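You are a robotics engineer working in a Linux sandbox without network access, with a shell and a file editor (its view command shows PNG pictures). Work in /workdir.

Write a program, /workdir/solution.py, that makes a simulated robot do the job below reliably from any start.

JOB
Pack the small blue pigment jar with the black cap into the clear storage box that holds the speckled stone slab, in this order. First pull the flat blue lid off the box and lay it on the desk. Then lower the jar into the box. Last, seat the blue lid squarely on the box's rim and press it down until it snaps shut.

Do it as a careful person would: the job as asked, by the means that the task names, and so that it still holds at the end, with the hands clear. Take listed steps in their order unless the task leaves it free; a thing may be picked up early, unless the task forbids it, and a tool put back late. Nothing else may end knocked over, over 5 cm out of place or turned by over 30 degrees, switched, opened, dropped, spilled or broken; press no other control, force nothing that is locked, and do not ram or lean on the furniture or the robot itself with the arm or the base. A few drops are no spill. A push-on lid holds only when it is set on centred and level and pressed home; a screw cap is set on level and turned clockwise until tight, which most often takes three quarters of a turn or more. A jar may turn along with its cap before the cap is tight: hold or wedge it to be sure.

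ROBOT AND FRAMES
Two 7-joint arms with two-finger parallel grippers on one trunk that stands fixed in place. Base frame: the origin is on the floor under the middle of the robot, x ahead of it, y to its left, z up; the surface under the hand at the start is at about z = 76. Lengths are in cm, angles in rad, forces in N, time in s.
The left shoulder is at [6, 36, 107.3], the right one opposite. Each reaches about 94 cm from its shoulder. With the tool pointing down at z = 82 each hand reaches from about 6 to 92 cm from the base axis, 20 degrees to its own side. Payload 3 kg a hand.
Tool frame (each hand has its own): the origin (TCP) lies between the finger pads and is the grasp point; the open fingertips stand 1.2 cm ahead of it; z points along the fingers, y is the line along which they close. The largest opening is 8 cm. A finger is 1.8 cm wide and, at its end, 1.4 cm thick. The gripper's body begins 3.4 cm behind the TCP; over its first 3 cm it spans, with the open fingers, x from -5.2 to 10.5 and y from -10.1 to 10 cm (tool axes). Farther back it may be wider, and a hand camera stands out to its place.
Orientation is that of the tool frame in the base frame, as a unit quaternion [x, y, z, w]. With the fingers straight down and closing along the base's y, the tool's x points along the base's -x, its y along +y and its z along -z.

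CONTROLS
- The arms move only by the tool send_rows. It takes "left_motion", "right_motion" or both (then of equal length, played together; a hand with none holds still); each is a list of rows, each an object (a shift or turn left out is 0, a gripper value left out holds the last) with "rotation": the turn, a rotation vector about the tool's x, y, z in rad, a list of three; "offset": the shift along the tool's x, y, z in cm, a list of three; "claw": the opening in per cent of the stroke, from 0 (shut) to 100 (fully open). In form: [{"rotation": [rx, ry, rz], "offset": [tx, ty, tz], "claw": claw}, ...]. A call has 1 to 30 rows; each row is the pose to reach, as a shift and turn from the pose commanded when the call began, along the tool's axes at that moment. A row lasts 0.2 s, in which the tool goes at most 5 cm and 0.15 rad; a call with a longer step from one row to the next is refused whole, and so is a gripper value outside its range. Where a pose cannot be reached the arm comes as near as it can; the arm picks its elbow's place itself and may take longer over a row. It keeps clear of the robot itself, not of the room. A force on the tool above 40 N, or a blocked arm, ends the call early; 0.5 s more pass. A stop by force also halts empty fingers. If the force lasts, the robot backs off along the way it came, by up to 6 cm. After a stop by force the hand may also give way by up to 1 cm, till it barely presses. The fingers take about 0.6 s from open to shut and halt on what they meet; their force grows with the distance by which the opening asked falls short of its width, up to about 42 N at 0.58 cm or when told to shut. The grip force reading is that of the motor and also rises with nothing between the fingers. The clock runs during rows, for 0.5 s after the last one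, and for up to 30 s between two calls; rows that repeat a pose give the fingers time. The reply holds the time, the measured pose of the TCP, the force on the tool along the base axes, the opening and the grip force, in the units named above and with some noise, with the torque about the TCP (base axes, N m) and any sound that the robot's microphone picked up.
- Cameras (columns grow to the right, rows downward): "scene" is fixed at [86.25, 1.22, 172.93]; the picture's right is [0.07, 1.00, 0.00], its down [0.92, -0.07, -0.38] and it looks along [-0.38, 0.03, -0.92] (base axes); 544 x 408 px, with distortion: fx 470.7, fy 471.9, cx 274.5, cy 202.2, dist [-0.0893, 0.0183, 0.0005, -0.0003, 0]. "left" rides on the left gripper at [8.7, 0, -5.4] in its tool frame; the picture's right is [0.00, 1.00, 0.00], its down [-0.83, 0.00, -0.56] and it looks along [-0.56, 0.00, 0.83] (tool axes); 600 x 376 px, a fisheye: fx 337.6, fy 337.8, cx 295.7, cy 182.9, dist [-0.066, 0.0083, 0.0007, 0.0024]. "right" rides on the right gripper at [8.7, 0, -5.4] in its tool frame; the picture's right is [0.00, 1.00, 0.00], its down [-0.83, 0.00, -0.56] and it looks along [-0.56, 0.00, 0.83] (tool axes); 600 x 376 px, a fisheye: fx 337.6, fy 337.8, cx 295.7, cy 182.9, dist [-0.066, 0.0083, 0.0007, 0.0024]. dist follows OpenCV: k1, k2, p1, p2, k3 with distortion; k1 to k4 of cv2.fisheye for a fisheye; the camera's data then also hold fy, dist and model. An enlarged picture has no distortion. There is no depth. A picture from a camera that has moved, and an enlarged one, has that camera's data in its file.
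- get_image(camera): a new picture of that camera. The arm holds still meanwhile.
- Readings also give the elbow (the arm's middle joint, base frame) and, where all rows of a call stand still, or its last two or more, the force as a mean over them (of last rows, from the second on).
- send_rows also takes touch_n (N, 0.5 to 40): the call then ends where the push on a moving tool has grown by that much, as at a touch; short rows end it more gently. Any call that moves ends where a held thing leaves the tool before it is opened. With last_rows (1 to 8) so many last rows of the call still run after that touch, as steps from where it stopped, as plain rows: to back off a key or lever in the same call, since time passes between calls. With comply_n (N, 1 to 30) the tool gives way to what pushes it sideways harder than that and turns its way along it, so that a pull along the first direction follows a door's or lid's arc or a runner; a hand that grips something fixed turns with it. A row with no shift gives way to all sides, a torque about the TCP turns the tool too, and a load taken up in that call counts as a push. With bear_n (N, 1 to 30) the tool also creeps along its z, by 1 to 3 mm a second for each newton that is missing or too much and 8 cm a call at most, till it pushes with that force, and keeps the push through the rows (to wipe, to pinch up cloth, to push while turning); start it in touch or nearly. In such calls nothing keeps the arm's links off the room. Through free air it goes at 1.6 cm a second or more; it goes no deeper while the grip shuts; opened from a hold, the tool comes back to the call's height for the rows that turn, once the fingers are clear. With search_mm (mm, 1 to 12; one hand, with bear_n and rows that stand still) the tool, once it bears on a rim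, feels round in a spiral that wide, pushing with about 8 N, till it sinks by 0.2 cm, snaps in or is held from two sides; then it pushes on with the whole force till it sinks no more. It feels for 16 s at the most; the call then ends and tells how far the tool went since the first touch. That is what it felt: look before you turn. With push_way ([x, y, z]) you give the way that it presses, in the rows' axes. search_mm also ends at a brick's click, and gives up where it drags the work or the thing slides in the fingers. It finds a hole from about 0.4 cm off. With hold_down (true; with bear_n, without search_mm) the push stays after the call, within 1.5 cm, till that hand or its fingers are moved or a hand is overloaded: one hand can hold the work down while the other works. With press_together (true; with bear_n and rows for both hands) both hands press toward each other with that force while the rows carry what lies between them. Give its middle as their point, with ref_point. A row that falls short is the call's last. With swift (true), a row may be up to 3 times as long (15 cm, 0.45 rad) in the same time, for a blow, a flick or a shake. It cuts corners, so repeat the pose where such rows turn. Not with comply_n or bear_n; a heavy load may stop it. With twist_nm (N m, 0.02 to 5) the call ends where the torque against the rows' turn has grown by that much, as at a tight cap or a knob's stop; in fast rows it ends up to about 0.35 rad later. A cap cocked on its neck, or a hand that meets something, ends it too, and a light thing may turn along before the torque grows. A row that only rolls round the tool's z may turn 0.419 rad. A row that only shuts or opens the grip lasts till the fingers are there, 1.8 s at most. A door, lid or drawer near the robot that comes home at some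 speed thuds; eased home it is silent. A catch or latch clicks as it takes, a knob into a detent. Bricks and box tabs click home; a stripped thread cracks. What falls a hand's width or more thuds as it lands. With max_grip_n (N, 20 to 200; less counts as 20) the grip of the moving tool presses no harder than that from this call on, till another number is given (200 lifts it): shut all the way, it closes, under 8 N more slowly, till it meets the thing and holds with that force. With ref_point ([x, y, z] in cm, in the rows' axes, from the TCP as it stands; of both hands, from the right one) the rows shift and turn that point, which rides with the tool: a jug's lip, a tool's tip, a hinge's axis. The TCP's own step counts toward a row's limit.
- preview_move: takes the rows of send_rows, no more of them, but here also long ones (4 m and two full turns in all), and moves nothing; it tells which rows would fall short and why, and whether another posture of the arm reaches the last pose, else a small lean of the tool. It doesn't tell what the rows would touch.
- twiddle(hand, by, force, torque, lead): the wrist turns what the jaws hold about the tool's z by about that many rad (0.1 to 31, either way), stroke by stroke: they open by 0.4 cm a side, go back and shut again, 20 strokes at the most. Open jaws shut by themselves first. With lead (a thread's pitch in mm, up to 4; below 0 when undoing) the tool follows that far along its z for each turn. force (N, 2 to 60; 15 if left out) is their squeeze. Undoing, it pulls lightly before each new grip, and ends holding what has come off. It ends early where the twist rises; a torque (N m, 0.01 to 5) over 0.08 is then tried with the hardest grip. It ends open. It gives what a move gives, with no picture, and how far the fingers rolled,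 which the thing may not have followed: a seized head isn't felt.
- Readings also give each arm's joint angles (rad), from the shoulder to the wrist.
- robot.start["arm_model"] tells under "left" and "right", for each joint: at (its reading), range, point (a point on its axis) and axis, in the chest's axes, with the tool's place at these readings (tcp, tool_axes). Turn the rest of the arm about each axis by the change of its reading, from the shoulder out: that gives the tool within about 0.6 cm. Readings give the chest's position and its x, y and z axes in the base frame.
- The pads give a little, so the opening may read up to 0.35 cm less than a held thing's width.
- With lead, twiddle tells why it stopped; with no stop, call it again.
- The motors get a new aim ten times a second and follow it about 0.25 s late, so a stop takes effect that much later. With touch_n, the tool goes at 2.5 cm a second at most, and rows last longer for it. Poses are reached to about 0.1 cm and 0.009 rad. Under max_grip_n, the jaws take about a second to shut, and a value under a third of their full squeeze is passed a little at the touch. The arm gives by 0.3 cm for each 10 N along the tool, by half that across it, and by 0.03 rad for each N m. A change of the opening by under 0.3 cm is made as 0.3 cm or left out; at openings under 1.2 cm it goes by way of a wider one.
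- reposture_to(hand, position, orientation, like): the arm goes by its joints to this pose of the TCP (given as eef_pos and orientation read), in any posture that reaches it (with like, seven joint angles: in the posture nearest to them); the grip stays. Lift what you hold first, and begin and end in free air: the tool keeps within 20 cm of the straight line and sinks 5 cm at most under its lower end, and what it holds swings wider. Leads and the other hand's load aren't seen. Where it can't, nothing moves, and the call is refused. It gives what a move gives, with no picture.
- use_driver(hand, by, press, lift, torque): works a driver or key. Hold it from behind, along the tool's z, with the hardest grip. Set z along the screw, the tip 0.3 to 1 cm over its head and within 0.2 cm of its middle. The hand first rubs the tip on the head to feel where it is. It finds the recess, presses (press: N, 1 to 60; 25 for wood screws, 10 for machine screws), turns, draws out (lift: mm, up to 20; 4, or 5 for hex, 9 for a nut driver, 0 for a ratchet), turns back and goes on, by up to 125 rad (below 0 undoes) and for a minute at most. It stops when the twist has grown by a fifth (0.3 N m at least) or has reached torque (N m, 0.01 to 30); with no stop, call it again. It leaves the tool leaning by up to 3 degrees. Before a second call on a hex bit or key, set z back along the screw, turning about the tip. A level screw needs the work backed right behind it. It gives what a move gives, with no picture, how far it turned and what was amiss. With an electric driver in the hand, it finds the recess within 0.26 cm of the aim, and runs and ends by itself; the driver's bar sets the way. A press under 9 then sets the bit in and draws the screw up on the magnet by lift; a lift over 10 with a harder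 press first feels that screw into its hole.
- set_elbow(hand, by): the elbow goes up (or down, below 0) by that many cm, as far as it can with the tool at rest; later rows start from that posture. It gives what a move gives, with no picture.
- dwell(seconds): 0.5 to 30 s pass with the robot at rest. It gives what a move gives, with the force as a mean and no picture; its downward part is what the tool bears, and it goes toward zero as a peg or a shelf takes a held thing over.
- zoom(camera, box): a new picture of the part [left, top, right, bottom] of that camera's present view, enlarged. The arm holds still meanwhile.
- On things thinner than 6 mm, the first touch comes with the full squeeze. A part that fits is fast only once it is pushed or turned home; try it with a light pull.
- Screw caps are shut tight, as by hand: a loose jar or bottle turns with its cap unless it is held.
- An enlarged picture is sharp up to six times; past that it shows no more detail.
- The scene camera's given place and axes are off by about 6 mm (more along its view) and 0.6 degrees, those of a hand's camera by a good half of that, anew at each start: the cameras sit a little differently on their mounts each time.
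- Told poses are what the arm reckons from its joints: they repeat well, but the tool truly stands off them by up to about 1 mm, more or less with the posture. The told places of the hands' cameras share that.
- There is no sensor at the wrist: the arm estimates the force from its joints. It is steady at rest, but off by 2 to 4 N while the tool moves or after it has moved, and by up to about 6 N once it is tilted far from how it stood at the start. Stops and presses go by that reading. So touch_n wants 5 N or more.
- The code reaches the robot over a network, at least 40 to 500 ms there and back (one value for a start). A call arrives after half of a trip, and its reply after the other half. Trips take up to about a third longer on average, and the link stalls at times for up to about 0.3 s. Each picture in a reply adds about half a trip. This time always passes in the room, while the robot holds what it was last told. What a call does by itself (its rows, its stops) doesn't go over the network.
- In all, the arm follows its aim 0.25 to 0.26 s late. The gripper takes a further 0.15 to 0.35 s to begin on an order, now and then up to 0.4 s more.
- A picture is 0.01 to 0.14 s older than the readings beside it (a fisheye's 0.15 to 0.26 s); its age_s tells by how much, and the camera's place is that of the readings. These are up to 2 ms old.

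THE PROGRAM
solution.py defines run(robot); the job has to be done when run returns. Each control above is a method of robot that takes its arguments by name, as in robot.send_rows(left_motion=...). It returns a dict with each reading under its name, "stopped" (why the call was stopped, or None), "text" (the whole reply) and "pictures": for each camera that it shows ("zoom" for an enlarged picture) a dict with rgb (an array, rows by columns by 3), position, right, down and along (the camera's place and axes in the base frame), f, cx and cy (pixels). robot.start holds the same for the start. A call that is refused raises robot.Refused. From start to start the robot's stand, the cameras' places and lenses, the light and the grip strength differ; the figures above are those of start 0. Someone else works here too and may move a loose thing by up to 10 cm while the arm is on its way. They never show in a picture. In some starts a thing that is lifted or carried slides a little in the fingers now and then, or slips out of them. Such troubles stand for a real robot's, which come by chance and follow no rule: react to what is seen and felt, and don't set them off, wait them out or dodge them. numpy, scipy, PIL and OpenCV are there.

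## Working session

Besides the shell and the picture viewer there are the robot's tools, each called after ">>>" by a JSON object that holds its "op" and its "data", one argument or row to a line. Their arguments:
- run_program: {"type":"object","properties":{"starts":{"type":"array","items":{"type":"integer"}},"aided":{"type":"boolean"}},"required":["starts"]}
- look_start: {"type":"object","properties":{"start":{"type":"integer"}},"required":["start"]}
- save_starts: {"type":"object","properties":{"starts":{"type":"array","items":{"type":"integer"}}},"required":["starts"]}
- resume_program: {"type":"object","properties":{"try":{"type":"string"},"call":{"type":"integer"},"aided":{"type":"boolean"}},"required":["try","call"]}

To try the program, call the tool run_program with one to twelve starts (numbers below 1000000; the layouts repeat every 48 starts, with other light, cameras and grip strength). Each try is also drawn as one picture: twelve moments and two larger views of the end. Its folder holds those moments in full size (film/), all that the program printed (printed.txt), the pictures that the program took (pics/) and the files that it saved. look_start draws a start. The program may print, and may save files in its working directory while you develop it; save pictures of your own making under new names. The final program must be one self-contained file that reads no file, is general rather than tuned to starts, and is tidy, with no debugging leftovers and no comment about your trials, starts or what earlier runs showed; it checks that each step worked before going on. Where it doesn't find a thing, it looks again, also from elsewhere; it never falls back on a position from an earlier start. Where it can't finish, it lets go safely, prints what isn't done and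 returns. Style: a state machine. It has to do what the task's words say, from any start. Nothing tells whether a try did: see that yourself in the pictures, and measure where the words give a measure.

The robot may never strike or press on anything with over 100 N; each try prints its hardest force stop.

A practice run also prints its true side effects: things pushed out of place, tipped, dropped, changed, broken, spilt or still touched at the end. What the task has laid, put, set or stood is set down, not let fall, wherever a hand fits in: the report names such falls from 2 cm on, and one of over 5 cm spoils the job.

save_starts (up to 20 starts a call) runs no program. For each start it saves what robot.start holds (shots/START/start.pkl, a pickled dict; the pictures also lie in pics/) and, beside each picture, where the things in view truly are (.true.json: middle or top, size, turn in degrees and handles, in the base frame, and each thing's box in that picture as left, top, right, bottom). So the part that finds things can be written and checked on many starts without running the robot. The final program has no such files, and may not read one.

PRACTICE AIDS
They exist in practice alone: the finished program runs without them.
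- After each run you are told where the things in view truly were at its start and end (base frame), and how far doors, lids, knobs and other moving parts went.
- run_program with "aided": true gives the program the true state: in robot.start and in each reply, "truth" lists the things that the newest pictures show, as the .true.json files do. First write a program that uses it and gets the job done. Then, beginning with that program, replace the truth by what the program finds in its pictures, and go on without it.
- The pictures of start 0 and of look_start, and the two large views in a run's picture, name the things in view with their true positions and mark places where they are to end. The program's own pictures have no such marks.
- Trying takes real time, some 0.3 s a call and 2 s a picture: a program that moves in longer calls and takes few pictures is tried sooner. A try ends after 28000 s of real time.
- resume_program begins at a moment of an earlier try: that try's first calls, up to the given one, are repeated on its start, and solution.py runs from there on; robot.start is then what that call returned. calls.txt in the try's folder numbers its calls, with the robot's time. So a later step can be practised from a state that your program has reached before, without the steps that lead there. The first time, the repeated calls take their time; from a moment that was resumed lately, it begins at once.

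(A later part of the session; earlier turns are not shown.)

```bash
cd /workdir; ls; cat lib.py; echo ------; cat e11.py; echo ------; cat e12.py; echo -----; cat e14.py; cat mp.py
```

```text
e1.py
e10.py
e11.py
e12.py
e13.py
e14.py
e2.py
e3.py
e4.py
e5.py
e6.py
e7.py
e8.py
e9.py
lib.py
mk.sh
mont.py
mp.py
pics
runs
shots
solution.py
start0
summ.py
import numpy as np, cv2
from scipy.spatial.transform import Rotation as Rot

def frame(z, x):
    z=np.array(z,float); z/=np.linalg.norm(z)
    x=np.array(x,float); x-=z*(x@z); x/=np.linalg.norm(x)
    return np.column_stack([x,np.cross(z,x),z])

class Bot:
    def __init__(s, robot):
        s.r=robot; s.last=robot.start
        s.cmd={h:s.pose(h) for h in ('left','right')}
    def pose(s,h):
        return np.array(s.last[h+'_eef_pos'],float), Rot.from_quat(s.last[h+'_orientation']).as_matrix()
    def F(s,h): return np.array(s.last[h+'_ft_force'])
    def rows(s,h,p,R,n,claw=None):
        p0,R0=s.cmd[h]
        d=R0.T@(np.array(p,float)-p0); w=Rot.from_matrix(R0.T@R).as_rotvec()
        out=[]
        for i in range(1,n+1):
            row={'offset':(d*i/n).tolist(),'rotation':(w*i/n).tolist()}
            if claw is not None: row['claw']=claw[h] if isinstance(claw,dict) else claw
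            out.append(row)
        return out
    def move(s, step=3.0, turn=0.12, claw=None, say=True, n=1, hold=0, **kw):
        T={h:kw.pop(h) for h in ('left','right') if h in kw}
        for h,(p,R) in T.items():
            p0,R0=s.cmd[h]
            if R is None: R=R0
            if p is None: p=p0
            T[h]=(np.array(p,float),R)
            n=max(n,int(np.ceil(np.linalg.norm(np.array(p)-p0)/step)),int(np.ceil(Rot.from_matrix(R0.T@R).magnitude()/turn)))
        n=min(n,30-hold)
        rows={h+'_motion':s.rows(h,p,R,n,claw) for h,(p,R) in T.items()}
        for k in rows: rows[k]+= [rows[k][-1]]*hold
        s.last=s.r.send_rows(**rows,**kw)
        for h in T:
            s.cmd[h]=s.pose(h) if s.last['stopped'] or 'bear_n' in kw else T[h]
        if say: s.say()
        return s.last
    def by(s,**kw):
        for h in ('left','right'):
            if h in kw: kw[h]=(s.cmd[h][0]+kw[h],None)
        return s.move(**kw)
    def say(s,tag=''):
        L=s.last
        o='t%.1f %s'%(L['clock'],tag)
        for h in ('left','right'):
            o+=' %s %s F%s M%s g%.2f'%(h[0].upper(),L[h+'_eef_pos'],L[h+'_ft_force'],L[h+'_moment'],L[h+'_finger_gap'])
        print(o.replace(', ',','))
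        extra=[l for l in L['text'].split('\n') if not l.startswith(('left_','right_','clock','chest','left joints','right joints','stops so far'))]
        if extra: print('    >>',extra)
    def truth(s,cam='scene',say=True):
        r=s.r.get_image(camera=cam)
        T={t['name']:t for t in r['truth']}
        if say: print('      T',' '.join('%s%s y%s t%s'%(n[-3:],T[n]['centre'],T[n].get('yaw'),T[n].get('tilt')) for n in ('clear storage box','storage box lid','lapis jar') if n in T).replace(', ',','))
        return T
def tr(b,name):
    return [t for t in b.last['truth'] if t['name']==name][0]
------

def rot(ax,deg): return Rot.from_euler(ax,deg,degrees=True).as_matrix()
def run(robot):
    b=Bot(robot)
    c=np.array(tr(b,'storage box lid')['centre'])
    a=np.radians(50); RL=frame([0,-np.cos(a),-np.sin(a)],[0,0,1])
    g=1.0; h=g/2+1.4
    R0=rot('z',-4.5)@rot('x',-5)@frame([0,1,0],[0,0,1])
    # tool y = +x base ; near finger (-y tool) leads
    A=np.array([0.9,-h,1.2]); B=np.array([0.9,h,1.2])
    print('A',R0@A,'B',R0@B)
    b.move(right=(c+[0,-22,14],frame([0,0.7,-0.7],[-1,0,0])),left=(c+[0,18,12],frame([0,-0.6,-0.7],[-1,0,0])),say=False,claw={'left':100,'right':g/8*100})
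    b.move(right=(c+[0,-16,3],R0),left=(c+[-3.8,14,4],RL),say=False)
    c=np.array(b.truth('right',say=False)['storage box lid']['centre'])
    zb=87.25
    def rp(push,roll,zB):
        R=rot('y',-roll)@R0
        p=np.array([c[0],0,zB])-R@B
        p[1]=c[1]-8.7+push-(R@A)[1]
        return p,R
    def lp(push):
        return np.array([c[0]-3.8,c[1]+8.7-push,zb-1.3])-RL@[0.9,0,1.2],RL
    b.move(right=rp(-1.5,2,zb-0.3),left=lp(-1.5),hold=2)
    b.move(right=rp(0.9,2,zb-0.3),left=lp(0.9),step=0.4,hold=2)
    b.truth('right')
    for i in range(1,11):
        b.move(right=rp(0.9,2+2.3*i,zb-0.3+min(0.2*i,0.5+0.03*i)),hold=2)
        b.truth('right')
        if 'pop' in b.last['text']: break
    b.move(right=rp(0.9,2+2.3*i,zb-0.4),step=0.2,hold=2)
    b.move(right=rp(-2,2+2.3*i,zb-0.4),left=lp(-2),step=0.4,hold=2)
    b.truth('right')
------

def rot(ax,deg): return Rot.from_euler(ax,deg,degrees=True).as_matrix()
def run(robot):
    b=Bot(robot)
    c=np.array([65.1,0,88.1])
    RL=rot('x',-5)@frame([0,0,-1],[0,1,0]); RR=rot('x',5)@frame([0,0,-1],[0,-1,0])
    print(RL[:,2],RR[:,2])
    tip=np.array([-0.9,0,1.2])
    def clamp(c,push,dx=-2.5):
        return dict(left=(c+[dx,9.3-push,-0.35]-RL@tip,RL),right=(c+[dx,-9.3+push,-0.35]-RR@tip,RR))
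    b.by(left=[0,3,8],right=[0,-3,10],claw=100,say=False)
    print(b.last['left_joint angles'],b.last['right_joint angles'])
    b.move(left=(c+[-2.5,18,14],frame([0,-0.3,-1],[-1,0,0])),right=(c+[-2.5,-18,14],frame([0,0.3,-1],[-1,0,0])),say=False)
    b.move(**clamp(c+[0,0,6],-2))
    b.move(**clamp(c,-1.5),hold=2)
    b.move(**clamp(c,0.6),step=0.4,hold=2)
    b.move(**clamp(c+[0,0,2.5],0.6),step=0.4,hold=2); b.truth('right')
    d=np.array([64.6,-30.8,76.7])
    b.move(**clamp(np.r_[d[:2],c[2]+2.5],0.6),step=1.5,hold=2); b.truth('right')
    b.move(**clamp(d+[0,0,1],0.6),step=1.0,hold=2); b.truth('right')
    print(b.last['left_joint angles'],b.last['right_joint angles'])
    b.move(**clamp(d+[0,0,-0.1],0.6),step=0.2,hold=2); b.truth('right')
    b.move(**clamp(d+[0,0,-0.1],-0.5),step=0.3,hold=2); b.truth('right')
    b.move(**clamp(d+[0,0,18],-0.5)); b.truth('right')
    robot.get_image(camera='left')
    j=np.array([68,25,83.5])
    RJ=frame([0,0,-1],[0,1,0])
    b.move(left=(j+[0,0,12],RJ),right=([55,-35,105],None)); T=b.truth('left')
    j[:2]=T['lapis jar']['centre'][:2]
    b.move(left=(j+[0,0,5],RJ));robot.get_image(camera='left');robot.zoom(camera='left',box=[200,100,400,300])
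    b.move(left=(j+[0,0,-0.6],RJ),step=1);robot.get_image(camera='left');robot.zoom(camera='left',box=[200,176,400,376])
    b.move(left=(None,None),claw=0,hold=6)
    b.move(left=(j+[0,0,13],RJ));b.truth('left')
    b.move(left=(np.r_[c[:2],96.5],RJ));b.truth('left')
    b.move(left=(np.r_[c[:2],86],RJ));b.truth('left')
    b.move(left=(np.r_[c[:2],83.5],RJ),touch_n=5,step=0.2);b.truth('left')
    b.move(left=(None,None),claw=100,hold=4)
    b.move(left=(np.r_[c[:2],100],RJ));b.truth('left')
-----

def rot(ax,deg): return Rot.from_euler(ax,deg,degrees=True).as_matrix()
def run(robot):
    b=Bot(robot)
    c=np.array([65.1,0,88.1])
    tip=np.array([-0.9,0,1.2])
    def clamp(c,push,dx=-5,t=-1):
        RL=rot('x',-t)@frame([0,0,-1],[0,1,0]); RR=rot('x',t)@frame([0,0,-1],[0,-1,0])
        return dict(left=(c+[dx,9.3-push,-0.55]-RL@tip,RL),right=(c+[dx,-9.3+push,-0.55]-RR@tip,RR))
    b.by(left=[0,3,8],right=[0,-3,10],claw=100,say=False)
    b.move(left=(c+[-2.5,18,14],frame([0,-0.3,-1],[-1,0,0])),right=(c+[-2.5,-18,14],frame([0,0.3,-1],[-1,0,0])),say=False)
    b.move(**clamp(c+[0,0,6],-2),say=False)
    cur=c.copy()
    for off in ([0.9,0,0],[0.6,0,0],[0.4,0,0],[0.25,0,0],[0,0,0]):
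        print('off',off)
        b.move(**clamp(cur,-1.5),say=False)
        b.move(**clamp(cur,0.6),step=0.4,hold=2,say=False)
        b.move(**clamp(cur+[0,0,1.5],0.6),step=0.4,say=False)
        b.move(**clamp(c+off+[0,0,1.5],0.6),step=0.4,say=False)
        b.move(**clamp(c+off,0.6),step=0.3,hold=2,say=False)
        b.move(**clamp(c+off,-1.5),step=0.5,say=False);  T=b.truth('right')
        b.move(**clamp(c+[0,0,5],-12),say=False)
        b.move(right=(c+[0,0,5],None),say=False)
        b.move(right=(c+[0,0,2.1],None),say=False)
        done=False
        for dz in (0.4,0.7,1.0,1.25):
            b.move(right=(c+[0,0,1.9-dz],None),step=0.15,hold=2)
            if 'heard' in b.last['text']: done=True; break
        T=b.truth('right')
        b.move(right=(c+[0,0,5],None),say=False)
        T=b.truth('right'); cur=np.array(T['storage box lid']['centre'])
        if done: break
        b.move(**clamp(c+[0,0,5],-2),say=False)
import sys,cv2,numpy as np
out=sys.argv[1]; nc=int(sys.argv[2]); fs=sys.argv[3:]
ims=[cv2.imread(f) for f in fs]
H=max(i.shape[0] for i in ims); W=max(i.shape[1] for i in ims)
o=[]
for f,i in zip(fs,ims):
    c=np.zeros((H,W,3),np.uint8); c[:i.shape[0],:i.shape[1]]=i
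    cv2.putText(c,f.split('/')[-1][:-4],(5,15),0,0.5,(0,255,0),1); o.append(c)
while len(o)%nc: o.append(o[0]*0)
cv2.imwrite(out,np.vstack([np.hstack(o[i:i+nc]) for i in range(0,len(o),nc)]))
```

View /workdir/start0/pics/000_scene.png

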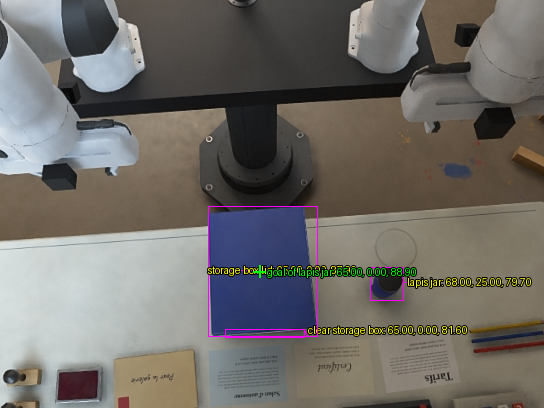

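```bash
cd /workdir; ls runs; for r in runs/01[4-9]* runs/02*; do echo $r $(ls $r/pics 2>/dev/null | wc -l); done; ls shots/0 shots/0/pics; cat shots/0/pics/*left*.json | head -50
```

```text
004_start0
005_start0
006_start0
007_start0
008_start0
009_start0
010_start0
011_start0
012_start1
012_start2
012_start3
012_start4
012_start5
012_start6
013_start0
014_start0
015_start0
016_start0
017_start0
runs/014_start0 20
runs/015_start0 34
runs/016_start0 30
runs/017_start0 24
runs/02* 0
shots/0:
pics
start.pkl

shots/0/pics:
000_left.json
000_left.png
000_left.true.json
000_right.json
000_right.png
000_right.true.json
000_scene.json
000_scene.png
000_scene.true.json
{"position": [46.32, 29.55, 124.27], "right": [0.0021, 1.0, 0.0005], "down": [0.827, -0.002, 0.5621], "along": [0.5621, -0.0008, -0.827], "f": 337.6, "cx": 295.7, "cy": 182.9, "fy": 337.8, "dist": [-0.066, 0.0083, 0.0007, 0.0024], "model": "fisheye", "age_s": 0.199}{"time_s": 0.0, "things": [{"name": "clear storage box", "centre": [65.0, 0.0, 81.6], "size": [17.5, 22.0, 11.2], "yaw": -90.0, "tilt": 0, "foot_top_z": [76.0, 87.2], "box": [42, 43, 181, 196]}, {"name": "lapis jar", "centre": [68.0, 25.0, 79.7], "size": [5.2, 5.2, 7.5], "yaw": -90.0, "tilt": 0, "foot_top_z": [76.0, 83.5], "box": [245, 106, 282, 159]}, {"name": "storage box lid", "centre": [65.0, 0.0, 87.9], "size": [18.6, 23.1, 1.4], "yaw": -90.0, "tilt": 0, "foot_top_z": [87.2, 88.6], "box": [20, 53, 167, 214]}, {"name": "ink slab", "centre": [65.0, 0.0, 77.0], "size": [20.0, 16.0, 1.2], "yaw": 0.0, "tilt": 0, "foot_top_z": [76.4, 77.6], "box": [65, 48, 178, 168]}]}
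```

```bash
cd /workdir; python mp.py /tmp/m.png 3 shots/1/pics/*scene.png shots/1/pics/*left.png shots/1/pics/*right.png shots/2/pics/*scene.png shots/2/pics/*left.png shots/2/pics/*right.png shots/7/pics/*scene.png shots/7/pics/*left.png shots/7/pics/*right.png
```

```text
(no output)
```

View /tmp/m.png

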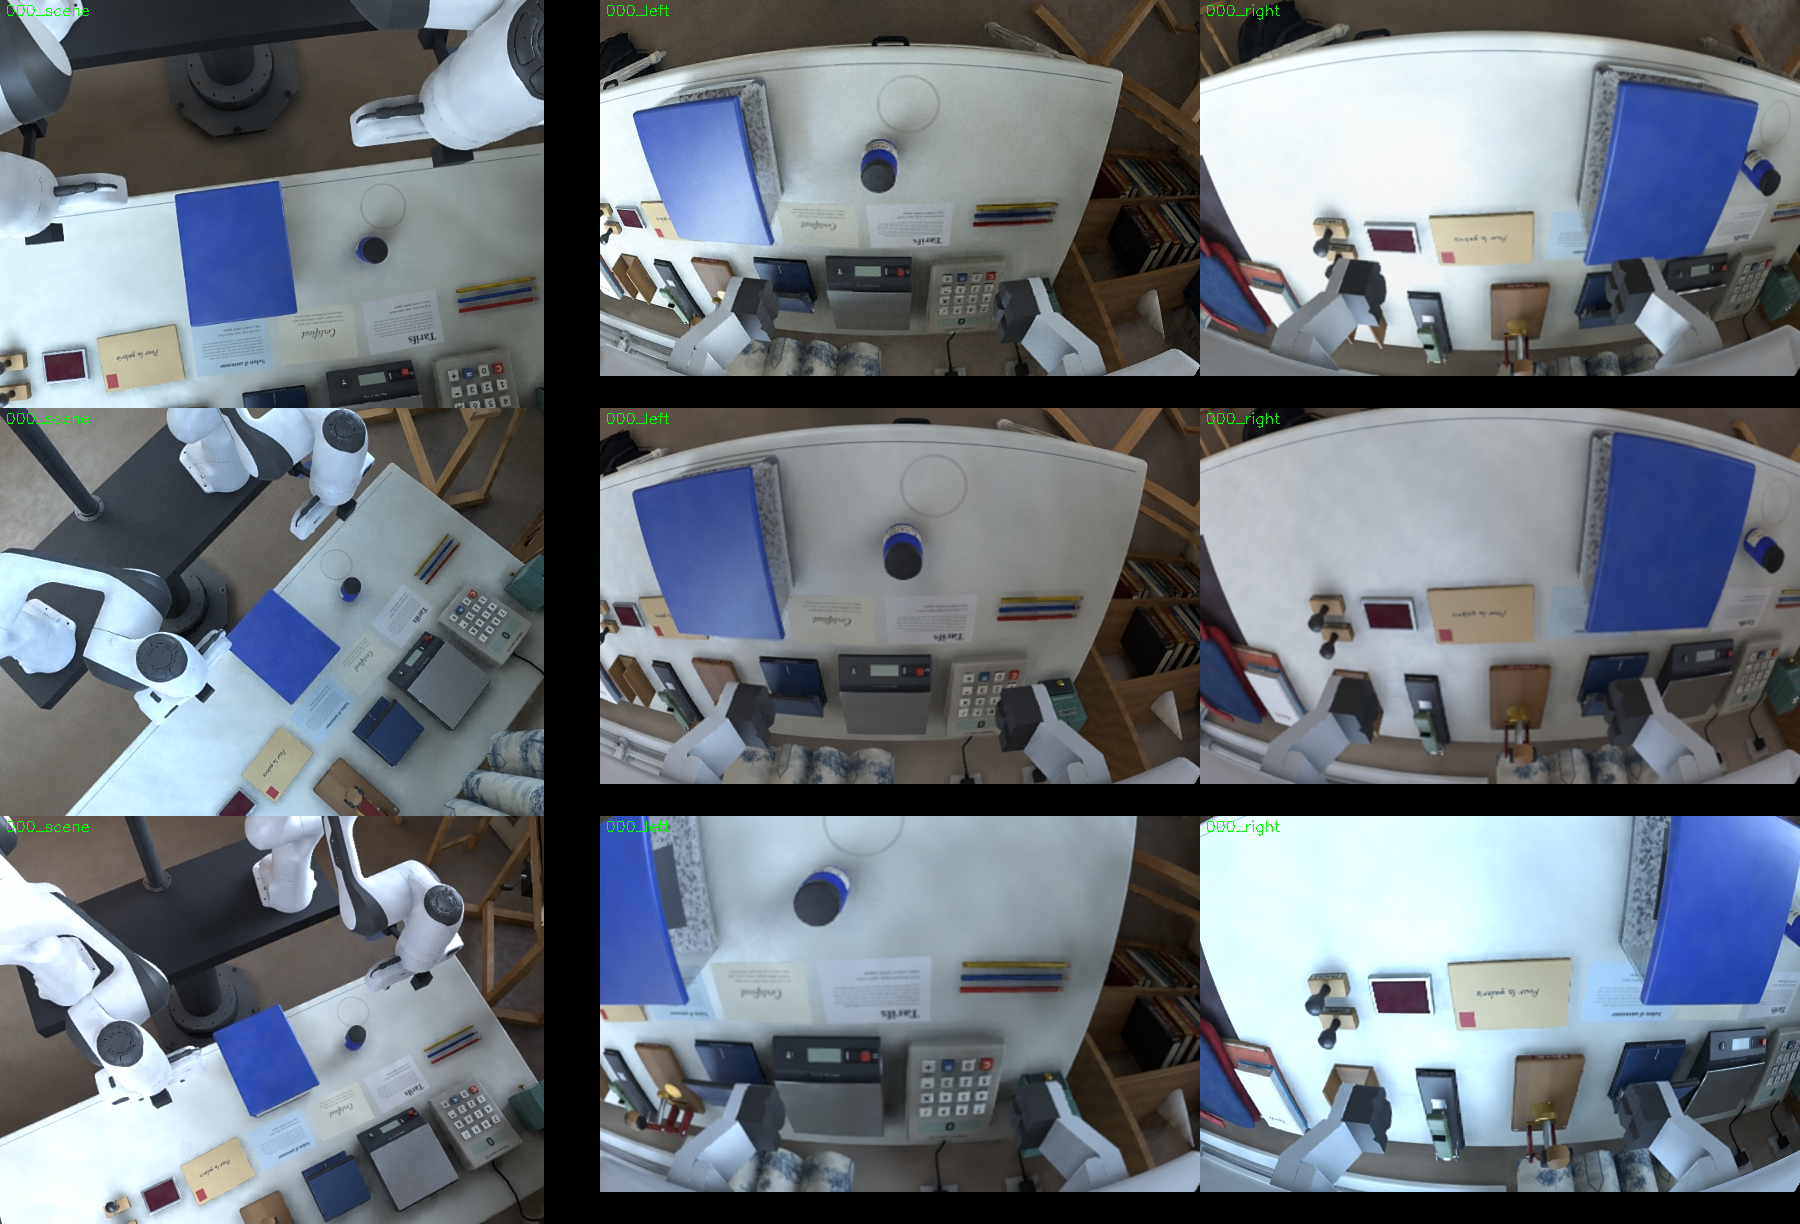

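```bash
cd /workdir; ls runs/015_start0/pics | grep png; python mp.py /tmp/m.png 3 $(ls runs/015_start0/pics/*.png | tail -9)
```

```text
029_right.png
032_right.png
034_right.png
037_right.png
039_right.png
041_right.png
042_left.png
045_left.png
047_left.png
048_zoom.png
050_left.png
051_zoom.png
055_left.png
057_left.png
060_left.png
062_left.png
066_left.png
```

View /tmp/m.png

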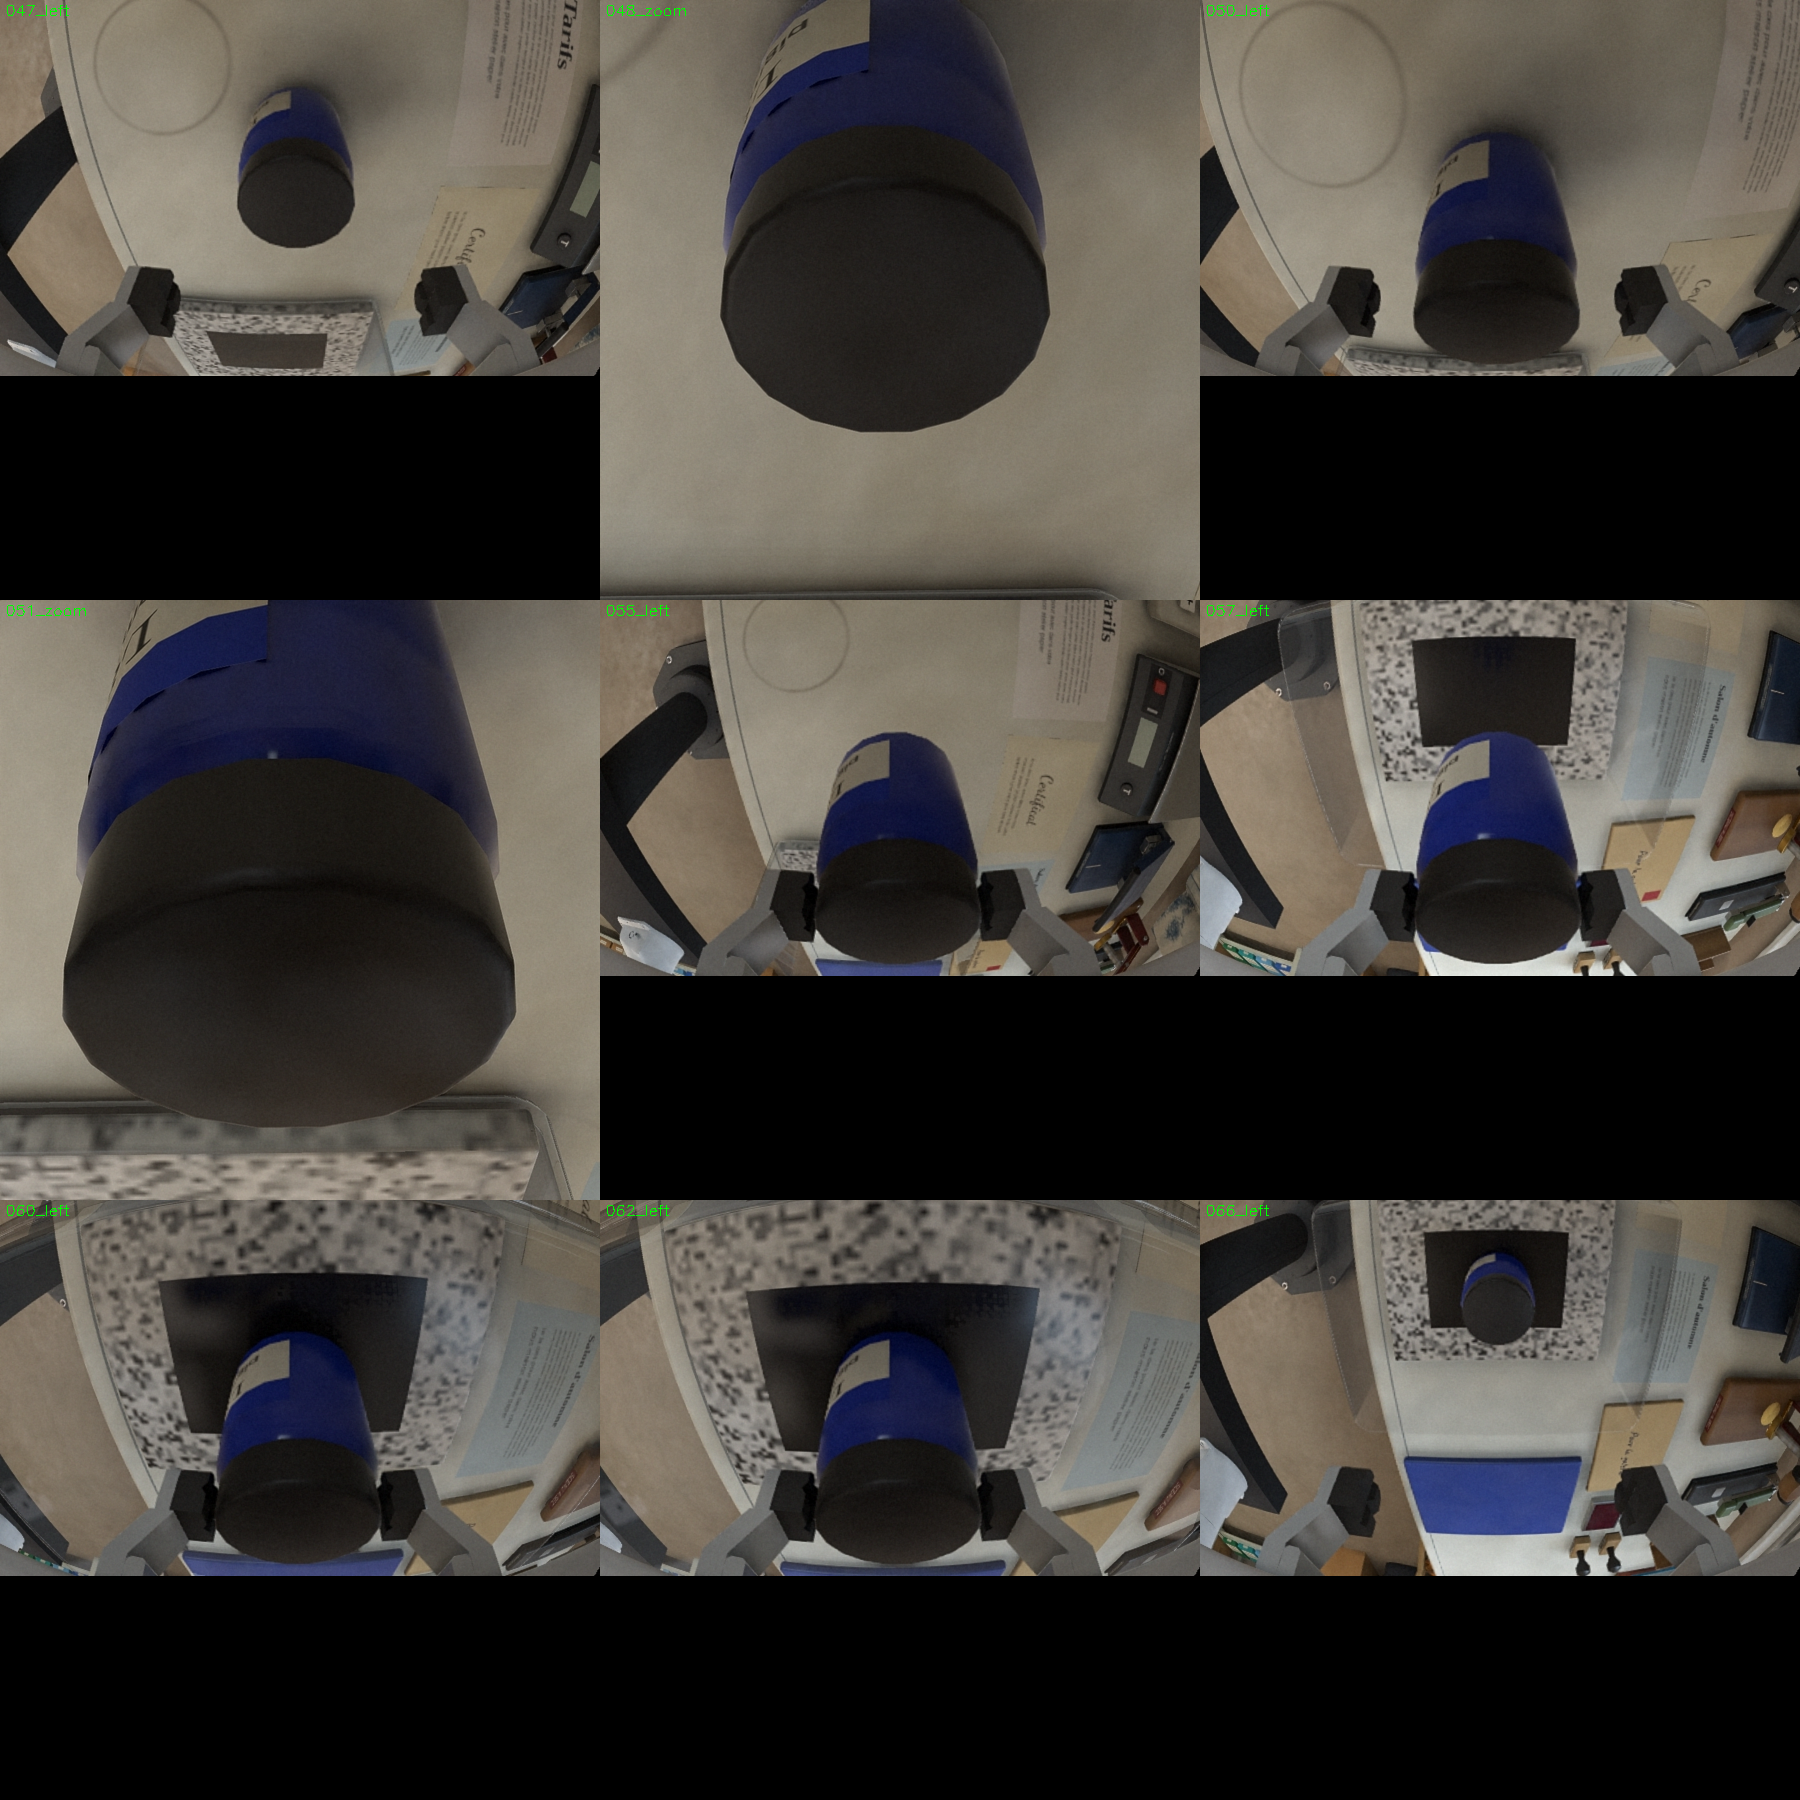

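```bash
cd /workdir; mkdir -p old; mv e[0-9]*.py old/; cat mk.sh; cat > a1.py <<'EOF'
import numpy as np, cv2
from scipy.spatial.transform import Rotation as Rot

DESK=76.0; RIM=87.2; LID_T=1.4; LID=np.array([11.55,9.3]); WALL=8.7
SLAB_TOP=77.6; JAR_H=7.5
def rot(ax,deg): return Rot.from_euler(ax,deg,degrees=True).as_matrix()
def frame(z,x):
    z=np.array(z,float); z/=np.linalg.norm(z)
    x=np.array(x,float); x-=z*(x@z); x/=np.linalg.norm(x)
    return np.column_stack([x,np.cross(z,x),z])
def put(place,p,R):
    T=rot('z',place[2])
    return np.array([place[0],place[1],0])+T@np.array(p,float), T@R
SIDE={'left':1,'right':-1}
def upright(h,lean=0): return rot('x',-SIDE[h]*lean)@frame([0,0,-1],[0,SIDE[h],0])

class Arms:
    def __init__(s,robot):
        s.robot=robot; s.last=robot.start; s.heard=[]
        s.aim={h:s.pose(h) for h in SIDE}
    def pose(s,h): return np.array(s.last[h+'_eef_pos'],float), Rot.from_quat(s.last[h+'_orientation']).as_matrix()
    def force(s,h): return np.array(s.last[h+'_ft_force'],float)
    def gap(s,h): return s.last[h+'_finger_gap']
    def play(s,paths,claw=None,**kw):
        n=len(next(iter(paths.values())))
        for i in range(0,n,30):
            rows={}
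            for h,path in paths.items():
                p0,R0=s.aim[h]
                rows[h+'_motion']=[dict(offset=(R0.T@(p-p0)).tolist(),rotation=Rot.from_matrix(R0.T@R).as_rotvec().tolist(),**({'claw':claw[h]} if claw and h in claw else {})) for p,R in path[i:i+30]]
            s.last=s.robot.send_rows(**rows,**kw)
            s.heard+=[l for l in s.last['text'].split('\n') if l.startswith('heard')]
            for h,path in paths.items():
                s.aim[h]=s.pose(h) if s.last['stopped'] else path[i:i+30][-1]
            if s.last['stopped']:
                if 'touch_n' not in kw: print('   STOP',s.last['stopped'])
                return False
        return True
    def move(s,goals,step=4.0,turn=0.14,hold=0,loaded=False,**kw):
        n=1
        for h,(p,R) in goals.items():
            if not loaded: s.aim[h]=s.pose(h)
            p0,R0=s.aim[h]
            n=max(n,int(np.ceil(np.linalg.norm(p-p0)/step)),int(np.ceil(Rot.from_matrix(R0.T@R).magnitude()/turn)))
        paths={}
        for h,(p,R) in goals.items():
            p0,R0=s.aim[h]; w=Rot.from_matrix(R0.T@R).as_rotvec()
            paths[h]=[(p0+(p-p0)*t,R0@Rot.from_rotvec(w*t).as_matrix()) for t in np.r_[np.arange(1,n+1)/n,np.ones(hold)]]
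        return s.play(paths,**kw)
    def shift(s,hands,d,**kw):
        return s.move({h:(s.aim[h][0]+d,s.aim[h][1]) for h in hands},**kw)

def run(robot):
    A=Arms(robot); T={}
    init={t['name']:np.array(t['centre']) for t in robot.start['truth']}
    short={'clear storage box':'B','storage box lid':'L','lapis jar':'J','ink slab':'S'}
    prev={}
    def look(cam,tag,zoom=None):
        r=robot.get_image(camera=cam)
        if zoom: robot.zoom(camera=cam,box=zoom)
        o=''
        for t in r['truth']:
            T[t['name']]=t
            k=(tuple(t['centre']),t.get('yaw'),t.get('tilt'))
            p=prev.get(t['name'])
            if p and (np.abs(np.subtract(p[0],k[0])).max()>0.15 or abs((p[1] or 0)-(k[1] or 0))>1):
                o+=' %s%s y%s t%s'%(short.get(t['name'],t['name']),list(k[0]),k[1],k[2]); prev[t['name']]=k
            if not p: prev[t['name']]=k
        if o: print(' ',tag,o.replace(', ',','))
    for t in robot.start['truth']: T[t['name']]=t; prev[t['name']]=(tuple(t['centre']),t.get('yaw'),t.get('tilt'))
    def place(n):
        t=T[n]; y=(t['yaw']+180)%180-90
        return np.array([t['centre'][0],t['centre'][1],y])
    lidp=lambda:place('storage box lid'); boxp=lambda:place('clear storage box')
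    def view(pl,top): return put(pl,[0,-17.3,top+15],upright('right',20))
    def turning(h,pl): return put(pl,[-2.5,20*SIDE[h],103],frame([0,-0.3*SIDE[h],-1],[-1,0,0]))
    def squeeze():
        return (A.force('left')[1]-A.force('right')[1])/2
    def clamp(pl,z,push,dx=-5):
        out={}
        for h in SIDE:
            R=upright(h,-1)
            out[h]=put(pl,np.array([dx,SIDE[h]*(LID[1]-push),z+0.15])-R@[-0.9,0,1.2],R)
        return out
    def carry(a,za,b,zb,step=1.5):
        n=int(np.ceil(max(np.linalg.norm(np.r_[(b-a)[:2],zb-za])/step,abs(b[2]-a[2])/3,1)))
        P=[clamp(a+(b-a)*t,za+(zb-za)*t,0.6) for t in np.r_[np.arange(1,n+1)/n,1]]
        return A.play({h:[p[h] for p in P] for h in SIDE})
    Z=[150,40,450,340]
    box=lidp()
    A.move({'right':view(box,88.6),'left':turning('left',box)},claw={'left':100,'right':100})
    look('right','view0',Z); look('left','view0'); box=lidp()
    # pry
    RL=frame([0,-np.cos(np.radians(50)),-np.sin(np.radians(50))],[0,0,1])
    R0=rot('z',-4.5)@rot('x',-5)@frame([0,1,0],[0,0,1])
    def lever(push,roll,zB):
        R=rot('y',-roll)@R0
        p=np.array([0,0,zB])-R@[0.9,1.9,1.2]; p[1]=-WALL+push-(R@[0.9,-1.9,1.2])[1]
        return put(box,p,R)
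    def back(push): return put(box,np.array([-3.8,WALL-push,85.95])-RL@[0.9,0,1.2],RL)
    A.move({'right':put(box,[0,-22,102],frame([0,.7,-.7],[-1,0,0])),'left':put(box,[0,18,100],frame([0,-.6,-.7],[-1,0,0]))},claw={'right':12.5})
    A.move({'right':put(box,[0,-18,92],R0),'left':put(box,[-3.8,14,93],RL)})
    look('right','prepry'); look('left','prepry'); box=lidp()
    for push in (0.9,1.4,1.8):
        A.move({'right':lever(-1.5,2,86.95),'left':back(-1.5)},hold=1)
        look('right','near'); 
        if np.abs(lidp()-box).max()>0.5: print('MOVED LATE'); return
        A.move({'right':lever(push,2,86.95),'left':back(push)},step=0.4,hold=2,loaded=True)
        N=squeeze()
        for i in range(1,11):
            A.move({'right':lever(push,2+2.3*i,86.95+min(0.2*i,0.5+0.03*i))},hold=1,loaded=True)
            if 'pop' in ' '.join(A.heard): break
        print('pry push',push,'N %.1f'%N,'i',i,A.heard,'Fr',A.force('right'))
        look('right','pried')
        A.move({'right':lever(push,2+2.3*i,86.85)},step=0.2,loaded=True)
        A.move({'right':lever(-2,2+2.3*i,86.85),'left':back(-2)},step=0.4,loaded=True)
        look('right','off'); box=boxp()
        if 'pop' in ' '.join(A.heard): break
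    else: return
    A.move({'right':put(box,[0,-18,97],R0),'left':put(box,[-3.8,14,95],RL)})
    A.move({h:turning(h,box) for h in SIDE},claw={'left':100,'right':100})
    A.move({'right':view(box,88.6),'left':clamp(box,96,-2)['left']})
    look('right','view1',Z); lid=lidp(); box=boxp()
    def transfer(lid,z0,to,z1,tag):
        A.move(clamp(lid,max(z0+6,95 if z0<80 else 0),-1.2))
        A.move(clamp(lid,z0+3,-1.2)); look('right',tag+'pre'); lid=lidp()
        A.move(clamp(lid,z0,-1.2),hold=1)
        A.move(clamp(lid,z0,0.6),step=0.4,hold=2,loaded=True); s=[squeeze()]
        zc=RIM+2.0
        carry(lid,z0,lid,zc,1.0); s.append(squeeze()); look('right',tag+'up')
        carry(lid,zc,to,zc); s.append(squeeze()); look('right',tag+'over')
        carry(to,zc,to,z1+0.8,1.0); carry(to,z1+0.8,to,z1,0.3); s.append(squeeze())
        A.move(clamp(to,z1,-0.8),step=0.3,loaded=True)
        print(tag,'squeeze',np.round(s,1),'Lerr',np.round(A.pose('left')[0]-A.aim['left'][0],2))
        A.move(clamp(to,96,-0.8))
    spot=box+[-0.5,-30.7,0]; spot[2]=0
    transfer(lid,RIM+0.15,spot,DESK,'off')
    A.move({'right':view(spot,77.4),'left':put(box,[0,20,104],upright('left'))})
    look('right','viewdesk',Z); print('lay err',np.round(lidp()-spot,2))
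    look('left','jar0')
    A.move({'right':view(box,88.6)}); look('right','viewopen',Z)
    for hz in (10,3):
        j=np.array(T['lapis jar']['centre']); A.move({'left':(np.r_[j[:2],83.5+hz],upright('left'))}); look('left','jar%d'%hz)
    j=np.array(T['lapis jar']['centre'])
    A.move({'left':(np.r_[j[:2],86.5],upright('left'))})
    A.move({'left':(np.r_[j[:2],82.5],upright('left'))},step=1.5); look('left','jarat')
    A.shift(['left'],[0,0,0],claw={'left':0},hold=3); g=[A.gap('left')]
    A.shift(['left'],[0,0,13.5],step=2.5); g.append(A.gap('left')); look('left','jarup')
    A.move({'left':put(box,[0,0,96],upright('left'))},step=2.5); g.append(A.gap('left')); look('right','jarover');look('left','jarover'); box=boxp()
    A.move({'left':put(box,[0,0,96],upright('left'))},step=2.5)
    A.move({'left':put(box,[0,0,86],upright('left'))},step=2)
    A.move({'left':put(box,[0,0,83.4],upright('left'))},step=0.25,touch_n=5); g.append(A.gap('left'))
    print('jar gaps',g,'z',A.pose('left')[0][2],A.last['stopped'] is not None)
    A.shift(['left'],[0,0,0],claw={'left':100},hold=3,loaded=True)
    A.move({'left':put(box,[0,0,100],upright('left'))}); look('left','jarin')
    look('right','viewopen2',Z); box=boxp()
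    A.move({'right':view(spot,77.4)}); look('right','viewdesk2',Z); lid=lidp()
    transfer(lid,DESK,box,RIM+0.15,'on')
    A.move({'right':view(box,88.6),'left':put(box,[0,24,104],upright('left'))}); look('right','view2',Z)
    print('seat err',np.round(lidp()-boxp(),2),T['storage box lid']['centre'][2],'slab',np.round(np.array(T['ink slab']['centre'][:2])-boxp()[:2],2))
    A.move({'right':put(box,[0,0,93],upright('right'))})
    A.move({'right':put(box,[0,0,90.2],upright('right'))},step=1)
    A.heard=[]
    for dz in (0.5,0.9,1.3,1.6,1.9):
        A.move({'right':put(box,[0,0,89.9-dz],upright('right'))},step=0.2,hold=1,loaded=True)
        if A.heard: break
    print('press',dz,A.heard,A.force('right'))
    A.move({'right':put(box,[0,0,93],upright('right'))},step=1,loaded=True)
    A.move({'right':view(box,88.6)}); look('right','end',Z)
    print('t',A.last['clock'])
EOF
cp a1.py solution.py
```

```text
#!/bin/bash
cat lib.py $1 > solution.py
```

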